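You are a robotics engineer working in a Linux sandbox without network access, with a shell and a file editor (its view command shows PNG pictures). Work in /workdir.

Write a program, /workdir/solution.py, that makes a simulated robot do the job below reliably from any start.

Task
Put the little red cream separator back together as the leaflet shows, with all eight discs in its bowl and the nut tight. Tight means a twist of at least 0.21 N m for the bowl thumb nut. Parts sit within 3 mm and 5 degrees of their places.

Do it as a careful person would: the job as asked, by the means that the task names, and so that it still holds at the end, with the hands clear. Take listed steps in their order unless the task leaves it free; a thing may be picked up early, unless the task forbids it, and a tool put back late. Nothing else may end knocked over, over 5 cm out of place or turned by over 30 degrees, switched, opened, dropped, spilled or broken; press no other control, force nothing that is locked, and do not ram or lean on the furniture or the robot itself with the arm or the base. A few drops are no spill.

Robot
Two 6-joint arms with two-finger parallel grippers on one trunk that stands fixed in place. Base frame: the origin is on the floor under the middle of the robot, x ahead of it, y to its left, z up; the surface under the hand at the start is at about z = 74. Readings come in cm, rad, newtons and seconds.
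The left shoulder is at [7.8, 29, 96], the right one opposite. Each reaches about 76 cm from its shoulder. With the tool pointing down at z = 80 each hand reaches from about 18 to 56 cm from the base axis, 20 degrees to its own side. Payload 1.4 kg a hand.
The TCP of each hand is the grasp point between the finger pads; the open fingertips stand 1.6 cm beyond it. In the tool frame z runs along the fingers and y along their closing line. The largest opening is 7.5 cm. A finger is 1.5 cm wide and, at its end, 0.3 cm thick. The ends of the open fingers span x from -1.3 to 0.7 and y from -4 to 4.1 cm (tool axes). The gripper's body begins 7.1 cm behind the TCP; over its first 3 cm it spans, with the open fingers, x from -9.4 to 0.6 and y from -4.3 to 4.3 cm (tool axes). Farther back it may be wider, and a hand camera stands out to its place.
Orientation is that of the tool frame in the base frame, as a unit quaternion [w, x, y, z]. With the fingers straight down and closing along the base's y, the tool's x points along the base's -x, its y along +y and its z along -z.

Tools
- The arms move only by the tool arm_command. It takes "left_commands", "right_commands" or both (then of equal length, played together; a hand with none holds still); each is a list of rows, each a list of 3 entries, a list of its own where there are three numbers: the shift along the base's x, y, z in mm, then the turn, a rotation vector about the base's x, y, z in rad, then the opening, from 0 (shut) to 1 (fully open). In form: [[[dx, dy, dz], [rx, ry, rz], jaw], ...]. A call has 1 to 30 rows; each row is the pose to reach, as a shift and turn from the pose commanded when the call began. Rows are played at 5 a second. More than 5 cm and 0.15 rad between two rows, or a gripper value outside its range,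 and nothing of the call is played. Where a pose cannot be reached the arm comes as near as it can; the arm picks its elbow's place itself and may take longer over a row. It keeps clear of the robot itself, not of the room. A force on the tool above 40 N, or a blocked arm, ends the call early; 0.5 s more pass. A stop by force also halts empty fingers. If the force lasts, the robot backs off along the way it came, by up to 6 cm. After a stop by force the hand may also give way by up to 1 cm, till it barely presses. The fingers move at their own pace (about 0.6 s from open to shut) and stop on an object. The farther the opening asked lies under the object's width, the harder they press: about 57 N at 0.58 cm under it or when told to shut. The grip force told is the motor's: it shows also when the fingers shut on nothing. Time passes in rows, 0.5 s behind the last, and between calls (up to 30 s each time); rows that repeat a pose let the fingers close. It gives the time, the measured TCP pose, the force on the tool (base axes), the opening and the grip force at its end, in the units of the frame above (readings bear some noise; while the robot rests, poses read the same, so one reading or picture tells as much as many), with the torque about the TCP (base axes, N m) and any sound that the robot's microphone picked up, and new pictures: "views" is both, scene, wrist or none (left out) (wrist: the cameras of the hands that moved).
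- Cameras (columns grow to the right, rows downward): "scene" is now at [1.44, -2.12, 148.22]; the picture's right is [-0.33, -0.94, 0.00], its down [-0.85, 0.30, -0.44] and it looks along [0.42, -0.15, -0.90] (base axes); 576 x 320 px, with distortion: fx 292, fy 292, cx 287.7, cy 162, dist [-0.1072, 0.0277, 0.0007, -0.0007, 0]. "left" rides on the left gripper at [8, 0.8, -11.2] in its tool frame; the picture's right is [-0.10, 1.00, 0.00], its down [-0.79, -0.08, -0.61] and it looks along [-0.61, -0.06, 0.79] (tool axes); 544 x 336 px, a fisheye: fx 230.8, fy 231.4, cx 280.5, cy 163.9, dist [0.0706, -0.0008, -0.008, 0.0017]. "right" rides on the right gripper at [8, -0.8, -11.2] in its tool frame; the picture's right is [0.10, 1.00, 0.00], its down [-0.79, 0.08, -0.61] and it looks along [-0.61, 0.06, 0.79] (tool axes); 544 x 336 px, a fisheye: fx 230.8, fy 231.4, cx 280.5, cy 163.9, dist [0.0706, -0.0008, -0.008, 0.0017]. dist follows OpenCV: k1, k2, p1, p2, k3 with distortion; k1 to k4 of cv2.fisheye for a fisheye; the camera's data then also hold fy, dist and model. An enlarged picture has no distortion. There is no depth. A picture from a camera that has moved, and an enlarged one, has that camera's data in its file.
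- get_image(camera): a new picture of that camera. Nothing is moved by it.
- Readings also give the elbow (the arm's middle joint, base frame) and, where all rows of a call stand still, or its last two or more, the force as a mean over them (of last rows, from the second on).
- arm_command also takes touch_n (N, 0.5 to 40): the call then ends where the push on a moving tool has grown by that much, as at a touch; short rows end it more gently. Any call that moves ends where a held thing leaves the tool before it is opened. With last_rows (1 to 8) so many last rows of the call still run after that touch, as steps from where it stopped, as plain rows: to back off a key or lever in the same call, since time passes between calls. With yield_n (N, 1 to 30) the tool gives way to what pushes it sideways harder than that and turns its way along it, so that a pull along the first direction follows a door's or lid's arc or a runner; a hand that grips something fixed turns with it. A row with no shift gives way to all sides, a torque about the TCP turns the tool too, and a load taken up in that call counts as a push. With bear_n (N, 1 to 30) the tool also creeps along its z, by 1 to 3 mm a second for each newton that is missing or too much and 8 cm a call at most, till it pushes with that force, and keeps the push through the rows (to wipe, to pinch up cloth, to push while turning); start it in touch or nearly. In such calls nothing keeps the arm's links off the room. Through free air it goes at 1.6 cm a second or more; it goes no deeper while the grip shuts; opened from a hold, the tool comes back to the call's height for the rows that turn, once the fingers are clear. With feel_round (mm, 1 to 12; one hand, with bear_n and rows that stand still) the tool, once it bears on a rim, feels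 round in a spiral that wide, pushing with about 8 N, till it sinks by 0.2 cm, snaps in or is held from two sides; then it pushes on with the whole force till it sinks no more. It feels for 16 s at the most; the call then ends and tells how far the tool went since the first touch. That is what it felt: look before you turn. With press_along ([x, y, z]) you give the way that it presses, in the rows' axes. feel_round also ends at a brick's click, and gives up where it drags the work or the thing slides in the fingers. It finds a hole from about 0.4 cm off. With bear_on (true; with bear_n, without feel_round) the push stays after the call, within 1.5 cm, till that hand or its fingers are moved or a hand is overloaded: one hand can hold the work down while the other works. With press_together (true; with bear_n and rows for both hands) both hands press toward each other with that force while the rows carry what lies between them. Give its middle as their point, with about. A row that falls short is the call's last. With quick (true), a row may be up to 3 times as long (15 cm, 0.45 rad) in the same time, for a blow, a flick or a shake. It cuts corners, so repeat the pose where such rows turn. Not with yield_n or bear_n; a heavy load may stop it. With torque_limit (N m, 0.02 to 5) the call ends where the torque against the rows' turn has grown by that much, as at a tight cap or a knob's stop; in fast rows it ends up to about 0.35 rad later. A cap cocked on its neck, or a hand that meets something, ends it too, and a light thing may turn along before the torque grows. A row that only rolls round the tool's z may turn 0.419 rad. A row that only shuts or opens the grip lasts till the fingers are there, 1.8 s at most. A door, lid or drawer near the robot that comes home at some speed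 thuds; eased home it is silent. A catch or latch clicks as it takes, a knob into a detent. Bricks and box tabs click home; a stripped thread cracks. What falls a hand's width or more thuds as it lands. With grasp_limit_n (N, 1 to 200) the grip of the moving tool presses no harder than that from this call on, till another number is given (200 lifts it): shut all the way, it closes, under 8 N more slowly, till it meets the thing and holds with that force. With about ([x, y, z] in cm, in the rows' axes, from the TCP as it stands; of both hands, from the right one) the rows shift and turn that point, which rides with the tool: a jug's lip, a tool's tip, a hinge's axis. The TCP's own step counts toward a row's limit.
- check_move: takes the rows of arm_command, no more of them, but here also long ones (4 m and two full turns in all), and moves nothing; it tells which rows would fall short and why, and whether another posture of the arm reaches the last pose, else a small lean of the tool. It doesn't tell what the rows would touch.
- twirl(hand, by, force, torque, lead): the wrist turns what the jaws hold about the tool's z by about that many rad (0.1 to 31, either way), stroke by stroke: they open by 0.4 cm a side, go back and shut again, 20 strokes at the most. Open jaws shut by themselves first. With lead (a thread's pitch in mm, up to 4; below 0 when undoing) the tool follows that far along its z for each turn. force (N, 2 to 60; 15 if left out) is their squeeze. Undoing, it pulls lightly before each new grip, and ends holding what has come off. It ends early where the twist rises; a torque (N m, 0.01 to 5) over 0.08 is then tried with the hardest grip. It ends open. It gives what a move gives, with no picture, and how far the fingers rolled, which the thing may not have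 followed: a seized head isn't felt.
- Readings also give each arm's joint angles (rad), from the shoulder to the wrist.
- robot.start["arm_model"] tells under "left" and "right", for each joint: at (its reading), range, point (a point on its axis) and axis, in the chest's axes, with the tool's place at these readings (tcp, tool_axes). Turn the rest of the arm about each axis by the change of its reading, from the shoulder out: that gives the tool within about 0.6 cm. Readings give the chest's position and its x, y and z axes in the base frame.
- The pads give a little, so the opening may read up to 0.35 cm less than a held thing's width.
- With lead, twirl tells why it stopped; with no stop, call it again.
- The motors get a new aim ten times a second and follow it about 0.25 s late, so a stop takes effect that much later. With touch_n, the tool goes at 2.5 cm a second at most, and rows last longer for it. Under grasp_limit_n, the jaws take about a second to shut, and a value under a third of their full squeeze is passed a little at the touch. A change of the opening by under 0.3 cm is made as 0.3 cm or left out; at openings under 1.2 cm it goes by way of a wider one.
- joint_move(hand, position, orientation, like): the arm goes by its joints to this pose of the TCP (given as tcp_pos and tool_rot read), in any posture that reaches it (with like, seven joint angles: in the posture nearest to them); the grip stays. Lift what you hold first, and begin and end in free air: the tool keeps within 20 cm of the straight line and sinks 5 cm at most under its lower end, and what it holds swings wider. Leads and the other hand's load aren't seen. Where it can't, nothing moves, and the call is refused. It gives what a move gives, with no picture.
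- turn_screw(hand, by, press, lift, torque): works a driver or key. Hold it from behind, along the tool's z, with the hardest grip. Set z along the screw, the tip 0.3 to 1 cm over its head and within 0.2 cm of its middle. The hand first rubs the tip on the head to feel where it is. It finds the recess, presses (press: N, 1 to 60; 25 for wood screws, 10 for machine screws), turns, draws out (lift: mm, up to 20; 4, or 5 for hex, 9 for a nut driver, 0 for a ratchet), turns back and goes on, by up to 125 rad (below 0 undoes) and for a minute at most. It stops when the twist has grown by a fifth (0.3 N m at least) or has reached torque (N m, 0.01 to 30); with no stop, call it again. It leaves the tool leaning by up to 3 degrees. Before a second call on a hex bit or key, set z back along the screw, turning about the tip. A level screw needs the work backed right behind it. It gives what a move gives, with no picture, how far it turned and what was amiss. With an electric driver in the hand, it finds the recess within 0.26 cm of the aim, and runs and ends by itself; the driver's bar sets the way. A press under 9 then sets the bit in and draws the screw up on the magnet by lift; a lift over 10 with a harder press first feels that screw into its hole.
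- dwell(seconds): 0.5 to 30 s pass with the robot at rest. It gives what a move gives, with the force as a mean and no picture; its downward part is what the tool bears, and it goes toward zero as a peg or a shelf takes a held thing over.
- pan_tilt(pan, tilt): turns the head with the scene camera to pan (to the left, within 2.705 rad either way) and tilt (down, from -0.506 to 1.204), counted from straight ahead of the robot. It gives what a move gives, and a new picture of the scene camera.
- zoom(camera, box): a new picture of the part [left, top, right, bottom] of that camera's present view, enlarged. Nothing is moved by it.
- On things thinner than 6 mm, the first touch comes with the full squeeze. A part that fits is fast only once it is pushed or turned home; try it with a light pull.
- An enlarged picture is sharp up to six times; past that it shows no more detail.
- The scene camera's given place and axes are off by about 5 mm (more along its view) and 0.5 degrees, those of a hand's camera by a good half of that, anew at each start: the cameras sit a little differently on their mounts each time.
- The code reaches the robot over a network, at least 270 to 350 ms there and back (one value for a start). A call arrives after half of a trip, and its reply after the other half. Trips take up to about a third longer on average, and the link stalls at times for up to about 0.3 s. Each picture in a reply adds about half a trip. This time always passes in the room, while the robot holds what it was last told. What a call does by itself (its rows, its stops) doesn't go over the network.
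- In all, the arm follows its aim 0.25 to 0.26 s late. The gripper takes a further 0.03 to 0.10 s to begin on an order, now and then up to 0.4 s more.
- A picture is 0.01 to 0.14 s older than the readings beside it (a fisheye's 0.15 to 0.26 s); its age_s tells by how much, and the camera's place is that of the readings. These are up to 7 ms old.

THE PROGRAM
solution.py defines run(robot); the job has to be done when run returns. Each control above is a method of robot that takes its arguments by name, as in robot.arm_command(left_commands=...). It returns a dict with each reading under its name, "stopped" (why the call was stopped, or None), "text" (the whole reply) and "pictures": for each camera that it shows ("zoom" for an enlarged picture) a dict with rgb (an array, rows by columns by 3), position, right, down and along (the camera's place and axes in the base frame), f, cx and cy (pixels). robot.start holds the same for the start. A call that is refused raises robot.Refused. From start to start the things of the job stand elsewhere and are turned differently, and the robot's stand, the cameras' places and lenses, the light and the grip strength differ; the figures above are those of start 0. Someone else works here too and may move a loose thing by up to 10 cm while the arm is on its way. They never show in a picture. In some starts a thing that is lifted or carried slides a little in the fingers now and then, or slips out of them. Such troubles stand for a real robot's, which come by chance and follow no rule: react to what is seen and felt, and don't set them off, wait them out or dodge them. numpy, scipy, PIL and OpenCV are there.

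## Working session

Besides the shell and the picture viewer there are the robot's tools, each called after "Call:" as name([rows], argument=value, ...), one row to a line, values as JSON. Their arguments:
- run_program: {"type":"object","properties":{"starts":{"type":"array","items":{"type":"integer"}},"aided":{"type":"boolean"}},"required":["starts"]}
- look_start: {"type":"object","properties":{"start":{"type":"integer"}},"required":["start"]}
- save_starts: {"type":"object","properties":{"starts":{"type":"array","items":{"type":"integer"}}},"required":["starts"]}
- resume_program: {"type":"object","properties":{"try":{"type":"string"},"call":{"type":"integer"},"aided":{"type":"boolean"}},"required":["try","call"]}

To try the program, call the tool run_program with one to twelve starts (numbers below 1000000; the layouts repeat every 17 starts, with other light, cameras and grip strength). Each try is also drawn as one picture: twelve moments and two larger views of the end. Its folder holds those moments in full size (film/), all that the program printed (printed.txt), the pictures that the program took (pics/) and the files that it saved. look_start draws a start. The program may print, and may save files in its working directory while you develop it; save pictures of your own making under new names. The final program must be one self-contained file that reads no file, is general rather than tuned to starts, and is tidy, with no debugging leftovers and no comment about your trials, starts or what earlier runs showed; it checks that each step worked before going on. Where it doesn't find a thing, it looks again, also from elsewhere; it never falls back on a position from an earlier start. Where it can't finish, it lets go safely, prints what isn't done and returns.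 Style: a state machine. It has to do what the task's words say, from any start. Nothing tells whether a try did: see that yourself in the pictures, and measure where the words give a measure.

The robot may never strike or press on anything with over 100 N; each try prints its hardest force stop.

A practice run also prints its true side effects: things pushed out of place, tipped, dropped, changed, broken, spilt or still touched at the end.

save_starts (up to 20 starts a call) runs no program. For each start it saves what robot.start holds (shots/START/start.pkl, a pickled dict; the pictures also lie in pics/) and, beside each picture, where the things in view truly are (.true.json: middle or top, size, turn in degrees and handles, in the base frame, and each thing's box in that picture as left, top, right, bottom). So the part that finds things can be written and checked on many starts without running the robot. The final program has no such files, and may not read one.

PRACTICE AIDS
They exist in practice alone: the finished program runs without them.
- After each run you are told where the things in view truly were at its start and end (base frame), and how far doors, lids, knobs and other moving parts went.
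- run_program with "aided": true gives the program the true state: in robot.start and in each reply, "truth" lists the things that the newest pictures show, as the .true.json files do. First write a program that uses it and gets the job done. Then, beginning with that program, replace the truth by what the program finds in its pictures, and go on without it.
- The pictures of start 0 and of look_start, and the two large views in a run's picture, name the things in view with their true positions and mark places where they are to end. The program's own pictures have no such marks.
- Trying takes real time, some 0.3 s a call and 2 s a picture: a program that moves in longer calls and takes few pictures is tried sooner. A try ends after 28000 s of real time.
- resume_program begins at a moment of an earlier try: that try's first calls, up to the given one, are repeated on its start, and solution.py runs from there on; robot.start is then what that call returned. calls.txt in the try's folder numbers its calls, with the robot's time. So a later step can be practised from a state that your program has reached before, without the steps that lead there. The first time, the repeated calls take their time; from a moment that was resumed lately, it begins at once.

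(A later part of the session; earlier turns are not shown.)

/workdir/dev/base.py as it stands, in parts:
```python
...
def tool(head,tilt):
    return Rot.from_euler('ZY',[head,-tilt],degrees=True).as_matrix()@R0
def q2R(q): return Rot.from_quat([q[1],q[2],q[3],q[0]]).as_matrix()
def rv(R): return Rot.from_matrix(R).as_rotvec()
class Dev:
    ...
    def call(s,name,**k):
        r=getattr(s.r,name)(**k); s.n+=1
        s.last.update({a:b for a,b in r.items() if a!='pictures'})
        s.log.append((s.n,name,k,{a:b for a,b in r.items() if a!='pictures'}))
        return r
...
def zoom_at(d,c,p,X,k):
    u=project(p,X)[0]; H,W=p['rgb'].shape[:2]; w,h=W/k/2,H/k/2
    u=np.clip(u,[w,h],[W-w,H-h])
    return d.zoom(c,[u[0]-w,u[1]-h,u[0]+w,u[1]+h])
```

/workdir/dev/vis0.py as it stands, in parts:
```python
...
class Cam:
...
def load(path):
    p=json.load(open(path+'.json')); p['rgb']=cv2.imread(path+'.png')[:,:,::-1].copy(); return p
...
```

Call:
run_program(starts=[0])

```text
start 0: the program ran to its end; ended at 130 s after 87 calls; force stops 0; side effects: none; picture: runs/006_start0/film.png
truly, at the start (base frame, cm): separator stand middle [41.0, -10.0, 79.4], turned -90.0 degrees; bowl base middle [49.5, 3.0, 80.0], turned -90.0 degrees; bowl ring middle [50.0, 11.5, 76.1], turned -90.0 degrees; cone disc middle [27.0, 3.5, 76.7], turned -90.0 degrees; cone disc middle [27.0, 11.5, 76.7], turned -90.0 degrees; cone disc middle [27.0, 19.5, 76.7], turned -90.0 degrees; cone disc middle [27.0, 27.5, 76.7], turned -90.0 degrees; cone disc middle [34.5, 3.5, 76.7], turned -90.0 degrees; cone disc middle [34.5, 11.5, 76.7], turned -90.0 degrees; cone disc middle [34.5, 19.5, 76.7], turned -90.0 degrees; cone disc middle [34.5, 27.5, 76.7],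 turned -90.0 degrees; dividing disc middle [42.2, 11.5, 77.2], turned -90.0 degrees; bowl hood middle [48.5, 29.8, 77.9], turned -52.0 degrees; skim milk spout middle [28.5, -28.0, 77.5], turned -90.0 degrees; cream spout middle [40.5, -28.0, 77.0], turned -90.0 degrees; float chamber middle [25.1, -46.7, 77.0], turned -132.0 degrees
truly, at the end (base frame, cm): separator stand middle [41.0, -10.0, 79.4], turned -90.0 degrees; bowl base middle [49.5, 3.0, 80.0], turned -90.0 degrees; bowl ring middle [50.0, 11.5, 76.1], turned -90.0 degrees; cone disc middle [27.0, 3.5, 76.7], turned -90.0 degrees; cone disc middle [27.0, 11.5, 76.7], turned -90.0 degrees; cone disc middle [27.0, 19.5, 76.7], turned -90.0 degrees; cone disc middle [27.0, 27.5, 76.7], turned -90.0 degrees; cone disc middle [34.5, 3.5, 76.7], turned -90.0 degrees; cone disc middle [34.5, 11.5, 76.7], turned -90.0 degrees; cone disc middle [34.5, 19.5, 76.7], turned -90.0 degrees; cone disc middle [34.5, 27.5, 76.7], turned -90.0 degrees; dividing disc middle [42.2, 11.5, 77.2], turned -90.0 degrees; bowl hood middle [48.5, 29.8, 77.9], turned -52.0 degrees; skim milk spout middle [28.5, -28.0, 77.5], turned -90.0 degrees; cream spout middle [40.5, -28.0, 77.0], turned -90.0 degrees; float chamber middle [25.1, -46.7, 77.0], turned -132.0 degrees
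dwell5 real 11.48 sim 5.80
go real 6.23 sim 1.90
go real 9.32 sim 3.70
img real 4.48 sim 0.00
zoom real 3.23 sim 0.00
scene real 2.66 sim 0.00
szoom real 2.87 sim 0.00
moves real 93.77 sim 45.70
```

```bash
cd /workdir; python3 - <<'E'
import pickle,glob,cv2,numpy as np
pics,rec,st=pickle.load(open(glob.glob('runs/006*/data.pkl')[0],'rb'))
z=[(255*(pics[k]['rgb']/255.)**.6).astype(np.uint8) for k in('l0z','r1','r0')]
cv2.imwrite('dev/out/a.png',np.hstack(z)[:,:,::-1])
E
```

```text
(no output)
```

View /workdir/dev/out/a.png

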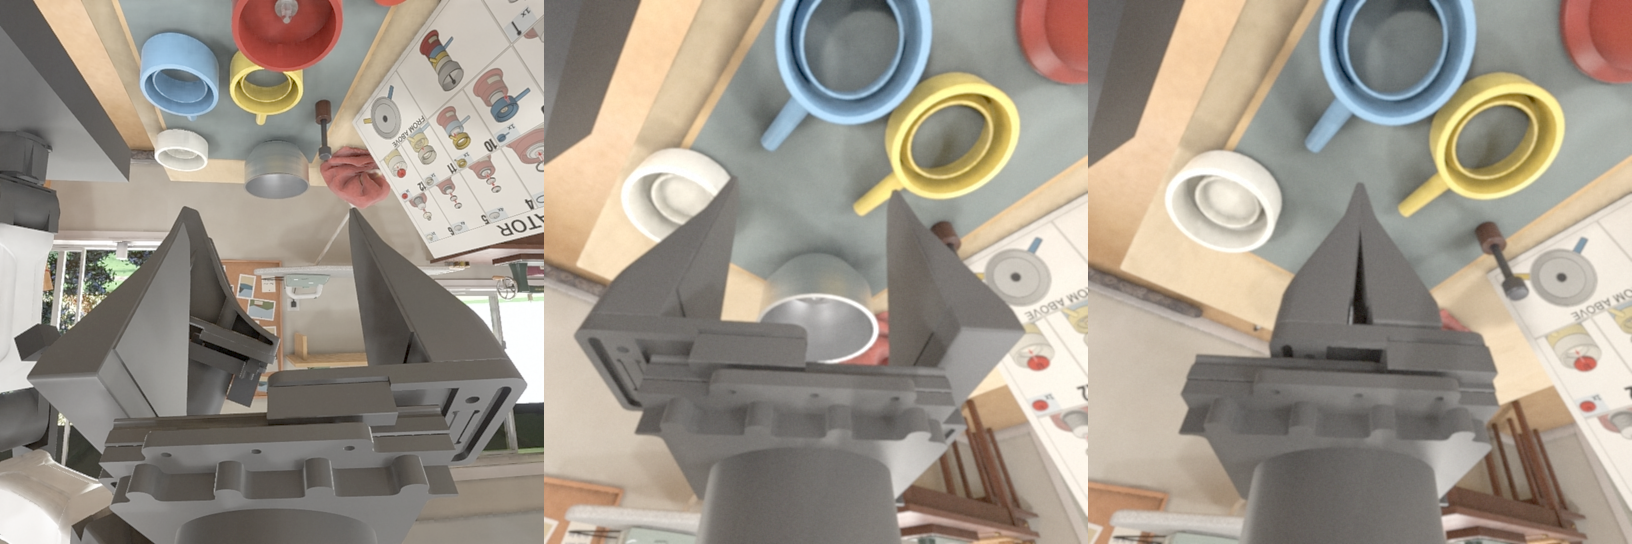

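```bash
cd /workdir
cat > dev/g7.py <<'E'
import sys; sys.path.insert(0,'dev')
from vis0 import *
import pickle,glob
from base import q2R,rv
pics,rec,st=pickle.load(open(glob.glob('runs/006*/data.pkl')[0],'rb'))
J=[0,1,3,4,5,6]
def fk(m,q):
    R=np.eye(3);t=np.zeros(3); A=[];Pp=[]
    for j,qq in zip(J,q):
        a=R@np.array(m['axis'][j]); a/=np.linalg.norm(a); p=R@np.array(m['point'][j])+t; A.append(a);Pp.append(p+[0,0,96])
        Q=Rot.from_rotvec(a*(qq-m['at'][j])).as_matrix(); R=Q@R; t=Q@(t-p)+p
    return R@np.array(m['tcp'])+t+[0,0,96],R@np.array(m['tool_axes']).T,np.array(A),np.array(Pp)
m=st['arm_model']['right']; prev=None
for i,((pc,Rc),r) in enumerate(rec):
    q=np.array(r['right_joint angles'])[J]; p=np.array(r['right_tcp_pos']); R=q2R(r['right_tool_rot']); _,_,A,Pp=fk(m,q)
    Jq=np.vstack([np.cross(A,p-Pp).T,A.T]); e=np.linalg.solve(Jq,np.r_[pc-p,rv(Rc@R.T)])
    if prev is not None and (i in range(15,30,2) or i in range(30,45,2) or i>52): print(i,'cmd',(pc-[45,-20,98]).round(1),'pos',(p-[45,-20,98]).round(2),'lag',(e*1e3).round(0).astype(int),'dq',((q-prev)*1e3).round(0).astype(int))
    prev=q
z=[]
for f,box in [('runs/004_start14/pics/022_zoom',(250,90,430,300)),('runs/004_start14/pics/024_zoom',(110,130,290,340))]:
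    im=load(f)['rgb'][box[1]:box[3],box[0]:box[2]]; z.append(cv2.resize((255*np.clip(im/110.,0,1)).astype(np.uint8),None,fx=2.5,fy=2.5,interpolation=cv2.INTER_CUBIC))
im=load('runs/004_start14/pics/008_zoom')['rgb'][0:210,360:540]; z.append(cv2.resize((255*np.clip(im/130.,0,1)).astype(np.uint8),None,fx=2.5,fy=2.5,interpolation=cv2.INTER_CUBIC))
cv2.imwrite('dev/out/a.png',np.hstack(z)[:,:,::-1])
E
python3 dev/g7.py
```

```text
15 cmd [0.  0.1 0. ] pos [-0.04 -0.01  0.1 ] lag [ 1  3  0 -2 -3 -1] dq [ 0  2 -4  0  0  0]
17 cmd [0.  0.3 0. ] pos [-0.02  0.14  0.14] lag [ 3  3  2 -4 -2  0] dq [2 0 0 0 0 2]
19 cmd [0.  0.5 0. ] pos [-0.07  0.4   0.1 ] lag [ 2  4 -2 -2  0  1] dq [5 1 0 0 2 4]
21 cmd [0.  0.5 0. ] pos [-0.01  0.46  0.15] lag [ 1  3  1 -2 -1 -2] dq [-2  2 -4  2 -2  0]
23 cmd [0.  0.3 0. ] pos [0.02 0.37 0.12] lag [-2 -1  5 -4 -2 -6] dq [2 0 0 0 0 0]
25 cmd [0.  0.1 0. ] pos [0.02 0.18 0.1 ] lag [-2 -1  5 -3 -3 -7] dq [-3  0  0  0  0  0]
27 cmd [ 0.  -0.2  0. ] pos [ 0.1  -0.1   0.08] lag [-3 -4  8 -4 -5 -7] dq [-5  0  0 -2 -2 -4]
29 cmd [0. 0. 0.] pos [ 0.05 -0.14  0.01] lag [ 3 -4  6 -6 -1  0] dq [5 0 0 0 2 3]
30 cmd [0.  0.  0.1] pos [ 0.04 -0.12  0.01] lag [ 2 -4  2 -2 -2  0] dq [0 0 0 2 0 0]
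32 cmd [0.  0.  0.3] pos [-0.01 -0.1   0.1 ] lag [ 2 -4 -2  0 -2 -1] dq [ 0  0 -4  3  0  0]
34 cmd [0.  0.  0.5] pos [-0.02 -0.11  0.31] lag [ 2 -3 -2  0 -2 -1] dq [ 0  2 -3  5  0  1]
36 cmd [0.  0.  0.5] pos [ 0.02 -0.08  0.5 ] lag [ 1 -4  5 -6 -2 -1] dq [ 0  0  0 -2  2  0]
38 cmd [0.  0.  0.3] pos [ 0.03 -0.13  0.42] lag [  3  -4  10 -10  -2   0] dq [2 2 0 0 0 1]
40 cmd [0.  0.  0.1] pos [-0.01 -0.08  0.18] lag [  1  -4  10 -11  -2  -2] dq [ 0  2  4 -1 -2  0]
42 cmd [ 0.   0.  -0.2] pos [-0.04 -0.07 -0.11] lag [  1  -3   9 -11  -2  -2] dq [ 2 -2 10 -9  2  0]
44 cmd [0. 0. 0.] pos [-0.09 -0.14 -0.25] lag [ 2 -4 -2 -3 -1  0] dq [-2  0 -2  6 -2  0]
53 cmd [ 0.6 -2.9  0.8] pos [ 0.45 -2.66  1.06] lag [-3  6  4 -7  7  6] dq [ -33   14   56 -115  157  326]
54 cmd [ 3.1 -4.4  1. ] pos [ 3.17 -4.22  0.82] lag [-3 -9  7 -5  0  4] dq [ -19  -22   88 -197  103  126]
55 cmd [ 2.3 -4.2  3. ] pos [ 2.14 -4.23  3.08] lag [-1  6 -5 -2 -3  3] dq [  -7  111 -288  340  -19   30]
56 cmd [-2.8 -0.8  2.4] pos [-2.35 -0.84  2.25] lag [  2 -12   9   7  -5  -3] dq [ 98 -62  92  65 -23  -4]
57 cmd [-0.8 -4.8 -3.3] pos [-0.73 -4.79 -3.17] lag [-2 -2  8 -7 -5 -4] dq [-137  -35  276 -320 -151 -352]
58 cmd [ 1.4 -4.8  3.5] pos [ 1.18 -4.78  3.5 ] lag [ -1  12 -19  10   2   3] dq [   6  134 -450  371   62  134]
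59 cmd [ 1.   6.8 -0.5] pos [ 0.84  6.76 -0.62] lag [ -2   6 -13   5  -6  -8] dq [ 253  -26  232 -330  -78 -124]
60 cmd [-0.6  1.9  4. ] pos [-0.7   1.89  3.6 ] lag [ -2   5 -19  13  -6   0] dq [-108  -98  -51  172  -46 -103]
61 cmd [ 2.1 -0.   0.2] pos [1.97 0.02 0.61] lag [-1  8  2 -4  3  3] dq [-55  75  23 -99  23  49]
62 cmd [1.9 3.4 3.5] pos [1.86 3.37 3.33] lag [ 1  1 -7  6  3  1] dq [149 -40 -25 -16 325 531]
63 cmd [ 3.4  7.5 -3.9] pos [ 3.25  7.47 -3.54] lag [ -2   8   4 -13  -5 -11] dq [   5   35  273 -422 -295 -416]
64 cmd [ 3.7 -5.6  3.8] pos [ 3.56 -5.51  3.64] lag [ -3   7 -15  12  -2  -2] dq [-337  -56 -247  410 -201 -309]
65 cmd [-0.2 -4.3  2.4] pos [-0.2  -4.23  2.45] lag [ -1  10 -13  12   0  -2] dq [ 80  11 -26 180 105   9]
66 cmd [ 0.3 -0.9  3.4] pos [ 0.27 -0.95  3.37] lag [ 4 -3  2 -5  9  1] dq [ 158  -96  126 -190  363  683]
67 cmd [ 0.9 -7.5  1.8] pos [ 0.9  -7.31  1.56] lag [-7 -4 -2  1 -5 -7] dq [-178  -35  120 -114  -80 -138]
68 cmd [ 0.1  6.9 -3.5] pos [ 0.18  6.72 -3.18] lag [ 3  5  4 -4 -6 -9] dq [ 307  312 -275  189 -128 -222]
69 cmd [-1.2 -1.1  3.7] pos [-1.27 -0.88  3.55] lag [-7 -9  6 -6 -4 -3] dq [-168 -194    1  139   -2   10]
70 cmd [-1.2 -1.1  3.7] pos [-1.18 -0.9   3.61] lag [ -6 -11  10  -6  -4  -2] dq [-2  0 -3  0  0  0]
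```

View /workdir/dev/out/a.png

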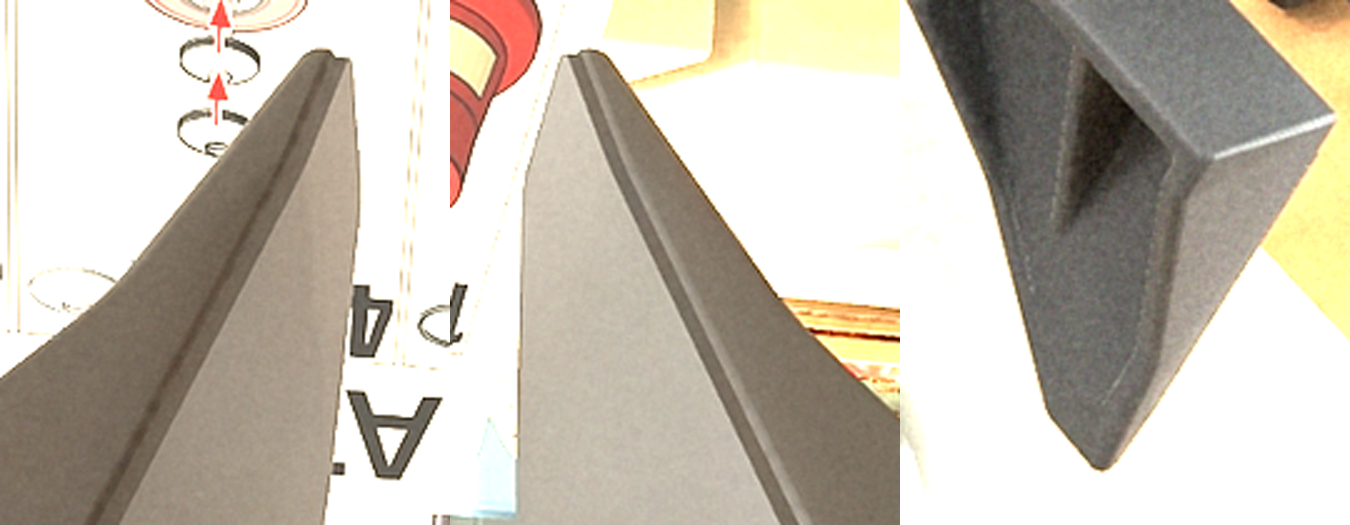

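```bash
cd /workdir; cat > dev/g8.py <<'E'
import sys; sys.path.insert(0,'dev')
from vis0 import *
import pickle,glob
from base import q2R,rv
def toolcam(p,side):
    p=dict(p); s=1 if side=='left' else -1
    p.update(position=[8,.8*s,-11.2],right=[-.1*s,.995,0],down=[-.787,-.079*s,-.612],along=[-.609,-.061*s,.791]); return Cam(p)
def ray(c,u): d=np.array([(u[0]-c.cx)/c.f,(u[1]-c.cy)/c.f,1])@c.M; return d/np.linalg.norm(d)
def tri(obs):
    # obs: (cam,uv,sign,width) -> point with y measured outward from the inner face
    A=np.zeros((3,3));b=np.zeros(3)
    for c,u,s,w in obs:
        S=np.array([1,s,1]); d=ray(c,u)*S; o=c.C*S-[0,w/2,0]; Pm=np.eye(3)-np.outer(d,d); A+=Pm;b+=Pm@o
    return np.linalg.solve(A,b).round(2)
a=toolcam(load('runs/004_start14/pics/022_zoom'),'right'); b=toolcam(load('runs/004_start14/pics/024_zoom'),'right')
A=lambda x,y:(x/2.5+250,y/2.5+90); B=lambda x,y:((x-450)/2.5+110,y/2.5+130)
for n,u,v in [('tip in',A(350,61),B(562,58)),('tip out',A(305,56),B(602,55)),('far corner',A(358,215),B(525,185)),('knee out',A(110,293),B(782,298))]:
    print(n,tri([(a,u,-1,7.5),(b,v,1,7.5)]))
pics,rec,st=pickle.load(open(glob.glob('runs/006*/data.pkl')[0],'rb'))
R=q2R(pics['read1r']['right_tool_rot']); p=pics['r1']; print((p['position']-pics['read1r']['right_tcp_pos'])@R,np.array([p['right'],p['down'],p['along']])@R, pics['read0r']['right_width'],pics['read0.5r']['right_width'])
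c=toolcam(pics['l0z'],'left')
for n,u,v in [('tip in',(196,211),(349,211)),('root outer',(30,382),(529,362)),('root inner',(112,374),(458,363)),('knee',(135,272),(426,278)),('pad far',(187,300),(355,290)),('far root',(188,402),(374,365)),('pad near root',(160,414),(405,362))]:
    print(n,tri([(c,u,-1,7.5),(c,v,1,7.5)]))
E
python3 dev/g8.py
cat > dev/e4.py <<'E'
def run(robot):
    t0=time.time(); d=Dev(robot); out={'start':robot.start}
    rows={}
    for h,s in(('left',1),('right',-1)):
        p0,Rc=d.cmd[h]; p=np.array([14,s*62.,104]); R=tool(s*76,0); w=rv(R@Rc.T)
        mid=np.array([31,s*45.,104]) if abs(p0[1])<35 else (p0+p)/2
        pts=[p0+(mid-p0)*k/9 for k in range(1,10)]+[mid+(p-mid)*k/6 for k in range(1,7)]
        rows[h+'_commands']=[[list((q-p0)*10),list(w*(k+1)/15),1.] for k,q in enumerate(pts)]
    r=d.call('arm_command',**rows); out['read']=dict(d.last)
    r=d.call('pan_tilt',pan=-0.3,tilt=1.0); out['scene']=p=r['pictures']['scene']; out['text']=r['text']
    rgb=p['rgb'].astype(float); red=((rgb[...,0]>1.9*rgb[...,1])&(rgb[...,0]>60)).astype(np.uint8)
    out['z']=[]
    T={t['name']:t for t in r['truth']}; c=np.array(T['separator stand']['centre']); out['truth']=r['truth']
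    for dx,dy,z,k in [(-2,30,76,3),(-2,0,78,3),(-2,-33,77,3),(23,-9,82,6)]:
        out['z'].append(zoom_at(d,'scene',p,np.array([c[0]+dx,c[1]+dy,z]),k*292/p['f']))
    pickle.dump(out,open('data.pkl','wb')); print('real',round(t0%10000),round(time.time()-t0))
E
cat dev/base.py dev/e4.py > solution.py
```

```text
tip in [0.37 0.06 1.64]
tip out [0.3  0.38 1.81]
far corner [-0.57 -0.01  1.39]
knee out [ 0.3   0.86 -0.83]
[  8.03  -0.86 -11.1 ] [[ 0.1   1.    0.  ]
 [-0.79  0.08 -0.61]
 [-0.61  0.06  0.79]] 0.0 3.79
tip in [ 1.69 -0.67  0.06]
root outer [ 1.66  1.85 -7.16]
root inner [-1.48  2.09 -5.04]
knee [ 2.66 -0.01 -5.01]
pad far [ 1.1  -1.13 -4.13]
far root [ 0.01 -1.18 -6.47]
pad near root [ 1.77 -1.14 -7.62]
```

Call:
run_program(starts=[2,6,10,11], aided=true)

```text
start 2: the program ran to its end; ended at 6 s after 6 calls; force stops 0; side effects: none; picture: runs/007_start2/film.png
truly, at the start (base frame, cm): separator stand middle [44.9, -10.5, 79.4], turned -90.0 degrees; bowl base middle [53.5, 2.5, 80.0], turned -90.0 degrees; bowl ring middle [54.0, 11.0, 76.1], turned -90.0 degrees; cone disc middle [31.0, 3.1, 76.7], turned -90.0 degrees; cone disc middle [31.0, 11.1, 76.7], turned -90.0 degrees; cone disc middle [31.1, 19.1, 76.7], turned -90.0 degrees; cone disc middle [31.1, 27.1, 76.7], turned -90.0 degrees; cone disc middle [38.5, 3.0, 76.7], turned -90.0 degrees; cone disc middle [38.5, 11.0, 76.7], turned -90.0 degrees; cone disc middle [38.6, 19.0, 76.7], turned -90.0 degrees; cone disc middle [38.6, 27.0, 76.7], turned -90.0 degrees; dividing disc middle [46.2, 11.0, 77.2], turned -90.0 degrees; bowl hood middle [60.1, 21.4, 77.7], turned -163.0 degrees; skim milk spout middle [32.3, -28.5, 77.5], turned -90.0 degrees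; cream spout middle [44.3, -28.6, 77.0], turned -90.0 degrees; float chamber middle [30.0, -49.8, 77.0], turned -36.0 degrees
truly, at the end (base frame, cm): separator stand middle [44.9, -10.5, 79.4], turned -90.0 degrees; bowl base middle [53.5, 2.5, 80.0], turned -90.0 degrees; bowl ring middle [54.0, 11.0, 76.1], turned -90.0 degrees; cone disc middle [31.0, 3.1, 76.7], turned -90.0 degrees; cone disc middle [31.0, 11.1, 76.7], turned -90.0 degrees; cone disc middle [31.1, 19.1, 76.7], turned -90.0 degrees; cone disc middle [31.1, 27.1, 76.7], turned -90.0 degrees; cone disc middle [38.5, 3.0, 76.7], turned -90.0 degrees; cone disc middle [38.5, 11.0, 76.7], turned -90.0 degrees; cone disc middle [38.6, 19.0, 76.7], turned -90.0 degrees; cone disc middle [38.6, 27.0, 76.7], turned -90.0 degrees; dividing disc middle [46.2, 11.0, 77.2], turned -90.0 degrees; bowl hood middle [60.1, 21.4, 77.7], turned -163.0 degrees; skim milk spout middle [32.3, -28.5, 77.5], turned -90.0 degrees; cream spout middle [44.3, -28.6, 77.0], turned -90.0 degrees; float chamber middle [30.0, -49.8, 77.0], turned -36.0 degrees
real 1190 16

start 6: the program ran to its end; ended at 6 s after 6 calls; force stops 0; side effects: none; picture: runs/007_start6/film.png
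truly, at the start (base frame, cm): separator stand middle [46.0, -20.0, 79.4], turned -90.0 degrees; bowl base middle [50.6, -7.4, 79.8], turned 144.0 degrees; bowl ring middle [55.0, 1.5, 76.1], turned -90.0 degrees; cone disc middle [32.0, -6.5, 76.7], turned -90.0 degrees; cone disc middle [32.0, 1.5, 76.7], turned -90.0 degrees; cone disc middle [32.0, 9.5, 76.7], turned -90.0 degrees; cone disc middle [32.0, 17.5, 76.7], turned -90.0 degrees; cone disc middle [39.5, -6.5, 76.7], turned -90.0 degrees; cone disc middle [39.5, 1.5, 76.7], turned -90.0 degrees; cone disc middle [39.5, 9.5, 76.7], turned -90.0 degrees; cone disc middle [39.5, 17.5, 76.7], turned -90.0 degrees; dividing disc middle [47.2, 1.5, 77.2], turned -90.0 degrees; bowl hood middle [49.9, 10.5, 77.9], turned -113.0 degrees; skim milk spout middle [33.5, -38.0, 77.5], turned -90.0 degrees; cream spout middle [45.5, -38.0, 77.0], turned -90.0 degrees; float chamber middle [32.3, -63.4, 77.0], turned -116.0 degrees
truly, at the end (base frame, cm): separator stand middle [46.0, -20.0, 79.4], turned -90.0 degrees; bowl base middle [50.6, -7.4, 79.8], turned 144.0 degrees; bowl ring middle [55.0, 1.5, 76.1], turned -90.0 degrees; cone disc middle [32.0, -6.5, 76.7], turned -90.0 degrees; cone disc middle [32.0, 1.5, 76.7], turned -90.0 degrees; cone disc middle [32.0, 9.5, 76.7], turned -90.0 degrees; cone disc middle [32.0, 17.5, 76.7], turned -90.0 degrees; cone disc middle [39.5, -6.5, 76.7], turned -90.0 degrees; cone disc middle [39.5, 1.5, 76.7], turned -90.0 degrees; cone disc middle [39.5, 9.5, 76.7], turned -90.0 degrees; cone disc middle [39.5, 17.5, 76.7], turned -90.0 degrees; dividing disc middle [47.2, 1.5, 77.2], turned -90.0 degrees; bowl hood middle [49.9, 10.5, 77.9], turned -113.0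 degrees; skim milk spout middle [33.5, -38.0, 77.5], turned -90.0 degrees; cream spout middle [45.5, -38.0, 77.0], turned -90.0 degrees; float chamber middle [32.3, -63.4, 77.0], turned -116.0 degrees
real 1190 16

start 10: the program ran to its end; ended at 6 s after 6 calls; force stops 0; side effects: none; picture: runs/007_start10/film.png
truly, at the start (base frame, cm): separator stand middle [41.0, -15.0, 79.4], turned -90.0 degrees; bowl base middle [49.5, -2.0, 80.0], turned -90.0 degrees; bowl ring middle [50.0, 6.5, 76.1], turned -90.0 degrees; cone disc middle [27.0, -1.5, 76.7], turned -90.0 degrees; cone disc middle [27.0, 6.5, 76.7], turned -90.0 degrees; cone disc middle [27.0, 14.5, 76.7], turned -90.0 degrees; cone disc middle [27.0, 22.5, 76.7], turned -90.0 degrees; cone disc middle [34.5, -1.5, 76.7], turned -90.0 degrees; cone disc middle [34.5, 6.5, 76.7], turned -90.0 degrees; cone disc middle [34.5, 14.5, 76.7], turned -90.0 degrees; cone disc middle [34.5, 22.5, 76.7], turned -90.0 degrees; dividing disc middle [42.2, 6.5, 77.2], turned -90.0 degrees; bowl hood middle [47.1, 15.8, 77.9], turned -11.0 degrees; skim milk spout middle [28.5, -33.1, 77.5], turned -90.0 degrees; cream spout middle [40.5, -33.1, 77.0], turned -90.0 degrees; float chamber middle [29.6, -61.4, 76.8], turned -59.0 degrees
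truly, at the end (base frame, cm): separator stand middle [41.0, -15.0, 79.4], turned -90.0 degrees; bowl base middle [49.5, -2.0, 80.0], turned -90.0 degrees; bowl ring middle [50.0, 6.5, 76.1], turned -90.0 degrees; cone disc middle [27.0, -1.5, 76.7], turned -90.0 degrees; cone disc middle [27.0, 6.5, 76.7], turned -90.0 degrees; cone disc middle [27.0, 14.5, 76.7], turned -90.0 degrees; cone disc middle [27.0, 22.5, 76.7], turned -90.0 degrees; cone disc middle [34.5, -1.5, 76.7], turned -90.0 degrees; cone disc middle [34.5, 6.5, 76.7], turned -90.0 degrees; cone disc middle [34.5, 14.5, 76.7], turned -90.0 degrees; cone disc middle [34.5, 22.5, 76.7], turned -90.0 degrees; dividing disc middle [42.2, 6.5, 77.2], turned -90.0 degrees; bowl hood middle [47.1, 15.8, 77.9], turned -11.0 degrees; skim milk spout middle [28.5, -33.1, 77.5], turned -90.0 degrees; cream spout middle [40.5, -33.1, 77.0], turned -90.0 degrees; float chamber middle [29.6, -61.4, 76.8], turned -59.0 degrees
real 1188 16

start 11: the program ran to its end; ended at 6 s after 6 calls; force stops 0; side effects: none; picture: runs/007_start11/film.png
truly, at the start (base frame, cm): separator stand middle [50.1, -0.6, 79.4], turned -90.0 degrees; bowl base middle [58.5, 12.4, 80.0], turned -90.0 degrees; bowl ring middle [59.0, 20.9, 76.1], turned -90.0 degrees; cone disc middle [36.0, 12.8, 76.7], turned -90.0 degrees; cone disc middle [36.0, 20.8, 76.7], turned -90.0 degrees; cone disc middle [35.9, 28.8, 76.7], turned -90.0 degrees; cone disc middle [35.9, 36.8, 76.7], turned -90.0 degrees; cone disc middle [43.5, 12.9, 76.7], turned -90.0 degrees; cone disc middle [43.5, 20.9, 76.7], turned -90.0 degrees; cone disc middle [43.4, 28.9, 76.7], turned -90.0 degrees; cone disc middle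 [43.4, 36.9, 76.7], turned -90.0 degrees; dividing disc middle [51.2, 20.9, 77.2], turned -90.0 degrees; bowl hood middle [63.1, 34.1, 77.9], turned 81.0 degrees; skim milk spout middle [37.7, -18.7, 77.5], turned -90.0 degrees; cream spout middle [49.7, -18.7, 77.0], turned -90.0 degrees; float chamber middle [34.2, -41.1, 77.0], turned 168.0 degrees
truly, at the end (base frame, cm): separator stand middle [50.1, -0.6, 79.4], turned -90.0 degrees; bowl base middle [58.5, 12.4, 80.0], turned -90.0 degrees; bowl ring middle [59.0, 20.9, 76.1], turned -90.0 degrees; cone disc middle [36.0, 12.8, 76.7], turned -90.0 degrees; cone disc middle [36.0, 20.8, 76.7], turned -90.0 degrees; cone disc middle [35.9, 28.8, 76.7], turned -90.0 degrees; cone disc middle [35.9, 36.8, 76.7], turned -90.0 degrees; cone disc middle [43.5, 12.9, 76.7], turned -90.0 degrees; cone disc middle [43.5, 20.9, 76.7], turned -90.0 degrees; cone disc middle [43.4, 28.9, 76.7], turned -90.0 degrees; cone disc middle [43.4, 36.9, 76.7], turned -90.0 degrees; dividing disc middle [51.2, 20.9, 77.2], turned -90.0 degrees; bowl hood middle [63.1, 34.1, 77.9], turned 81.0 degrees; skim milk spout middle [37.7, -18.7, 77.5], turned -90.0 degrees; cream spout middle [49.7, -18.7, 77.0], turned -90.0 degrees; float chamber middle [34.2, -41.1, 77.0], turned 168.0 degrees
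real 1190 15
```

```bash
cd /workdir; ls runs; cat runs/*_start{2,6,10,11}/printed.txt
```

```text
002_start14
003_start14
004_start14
005_start14
006_start0
007_start10
007_start11
007_start2
007_start6
real 1190 16
real 1190 16
real 1188 16
real 1190 15
```

```bash
cd /workdir
python3 - <<'E'
import pickle,glob,cv2,numpy as np
rows=[]
for s in (6,11):
    o=pickle.load(open(f'runs/007_start{s}/data.pkl','rb')); print(o['read']['left_tcp_pos'],o['read']['left_joint angles'],o['read']['right_tcp_pos'],o['read']['right_joint angles'])
    rows.append(np.hstack([o['scene']['rgb'],o['z'][2]['rgb'],o['z'][3]['rgb']]))
cv2.imwrite('dev/out/a.png',np.vstack(rows)[:,:,::-1])
E
```

```text
[30.78, 38.02, 103.15] [-0.365, 0.119, 0.0, 1.491, 1.517, 1.567, 0.298] [30.66, -40.63, 103.09] [-0.443, 0.162, 0.0, 1.445, 1.527, 1.574, 0.23]
[31.13, 41.29, 103.03] [-0.452, 0.185, 0.0, 1.419, 1.525, 1.576, 0.209] [22.35, -50.77, 101.23] [-0.869, 0.136, 0.0, 1.55, 1.45, 1.581, -0.171]
```

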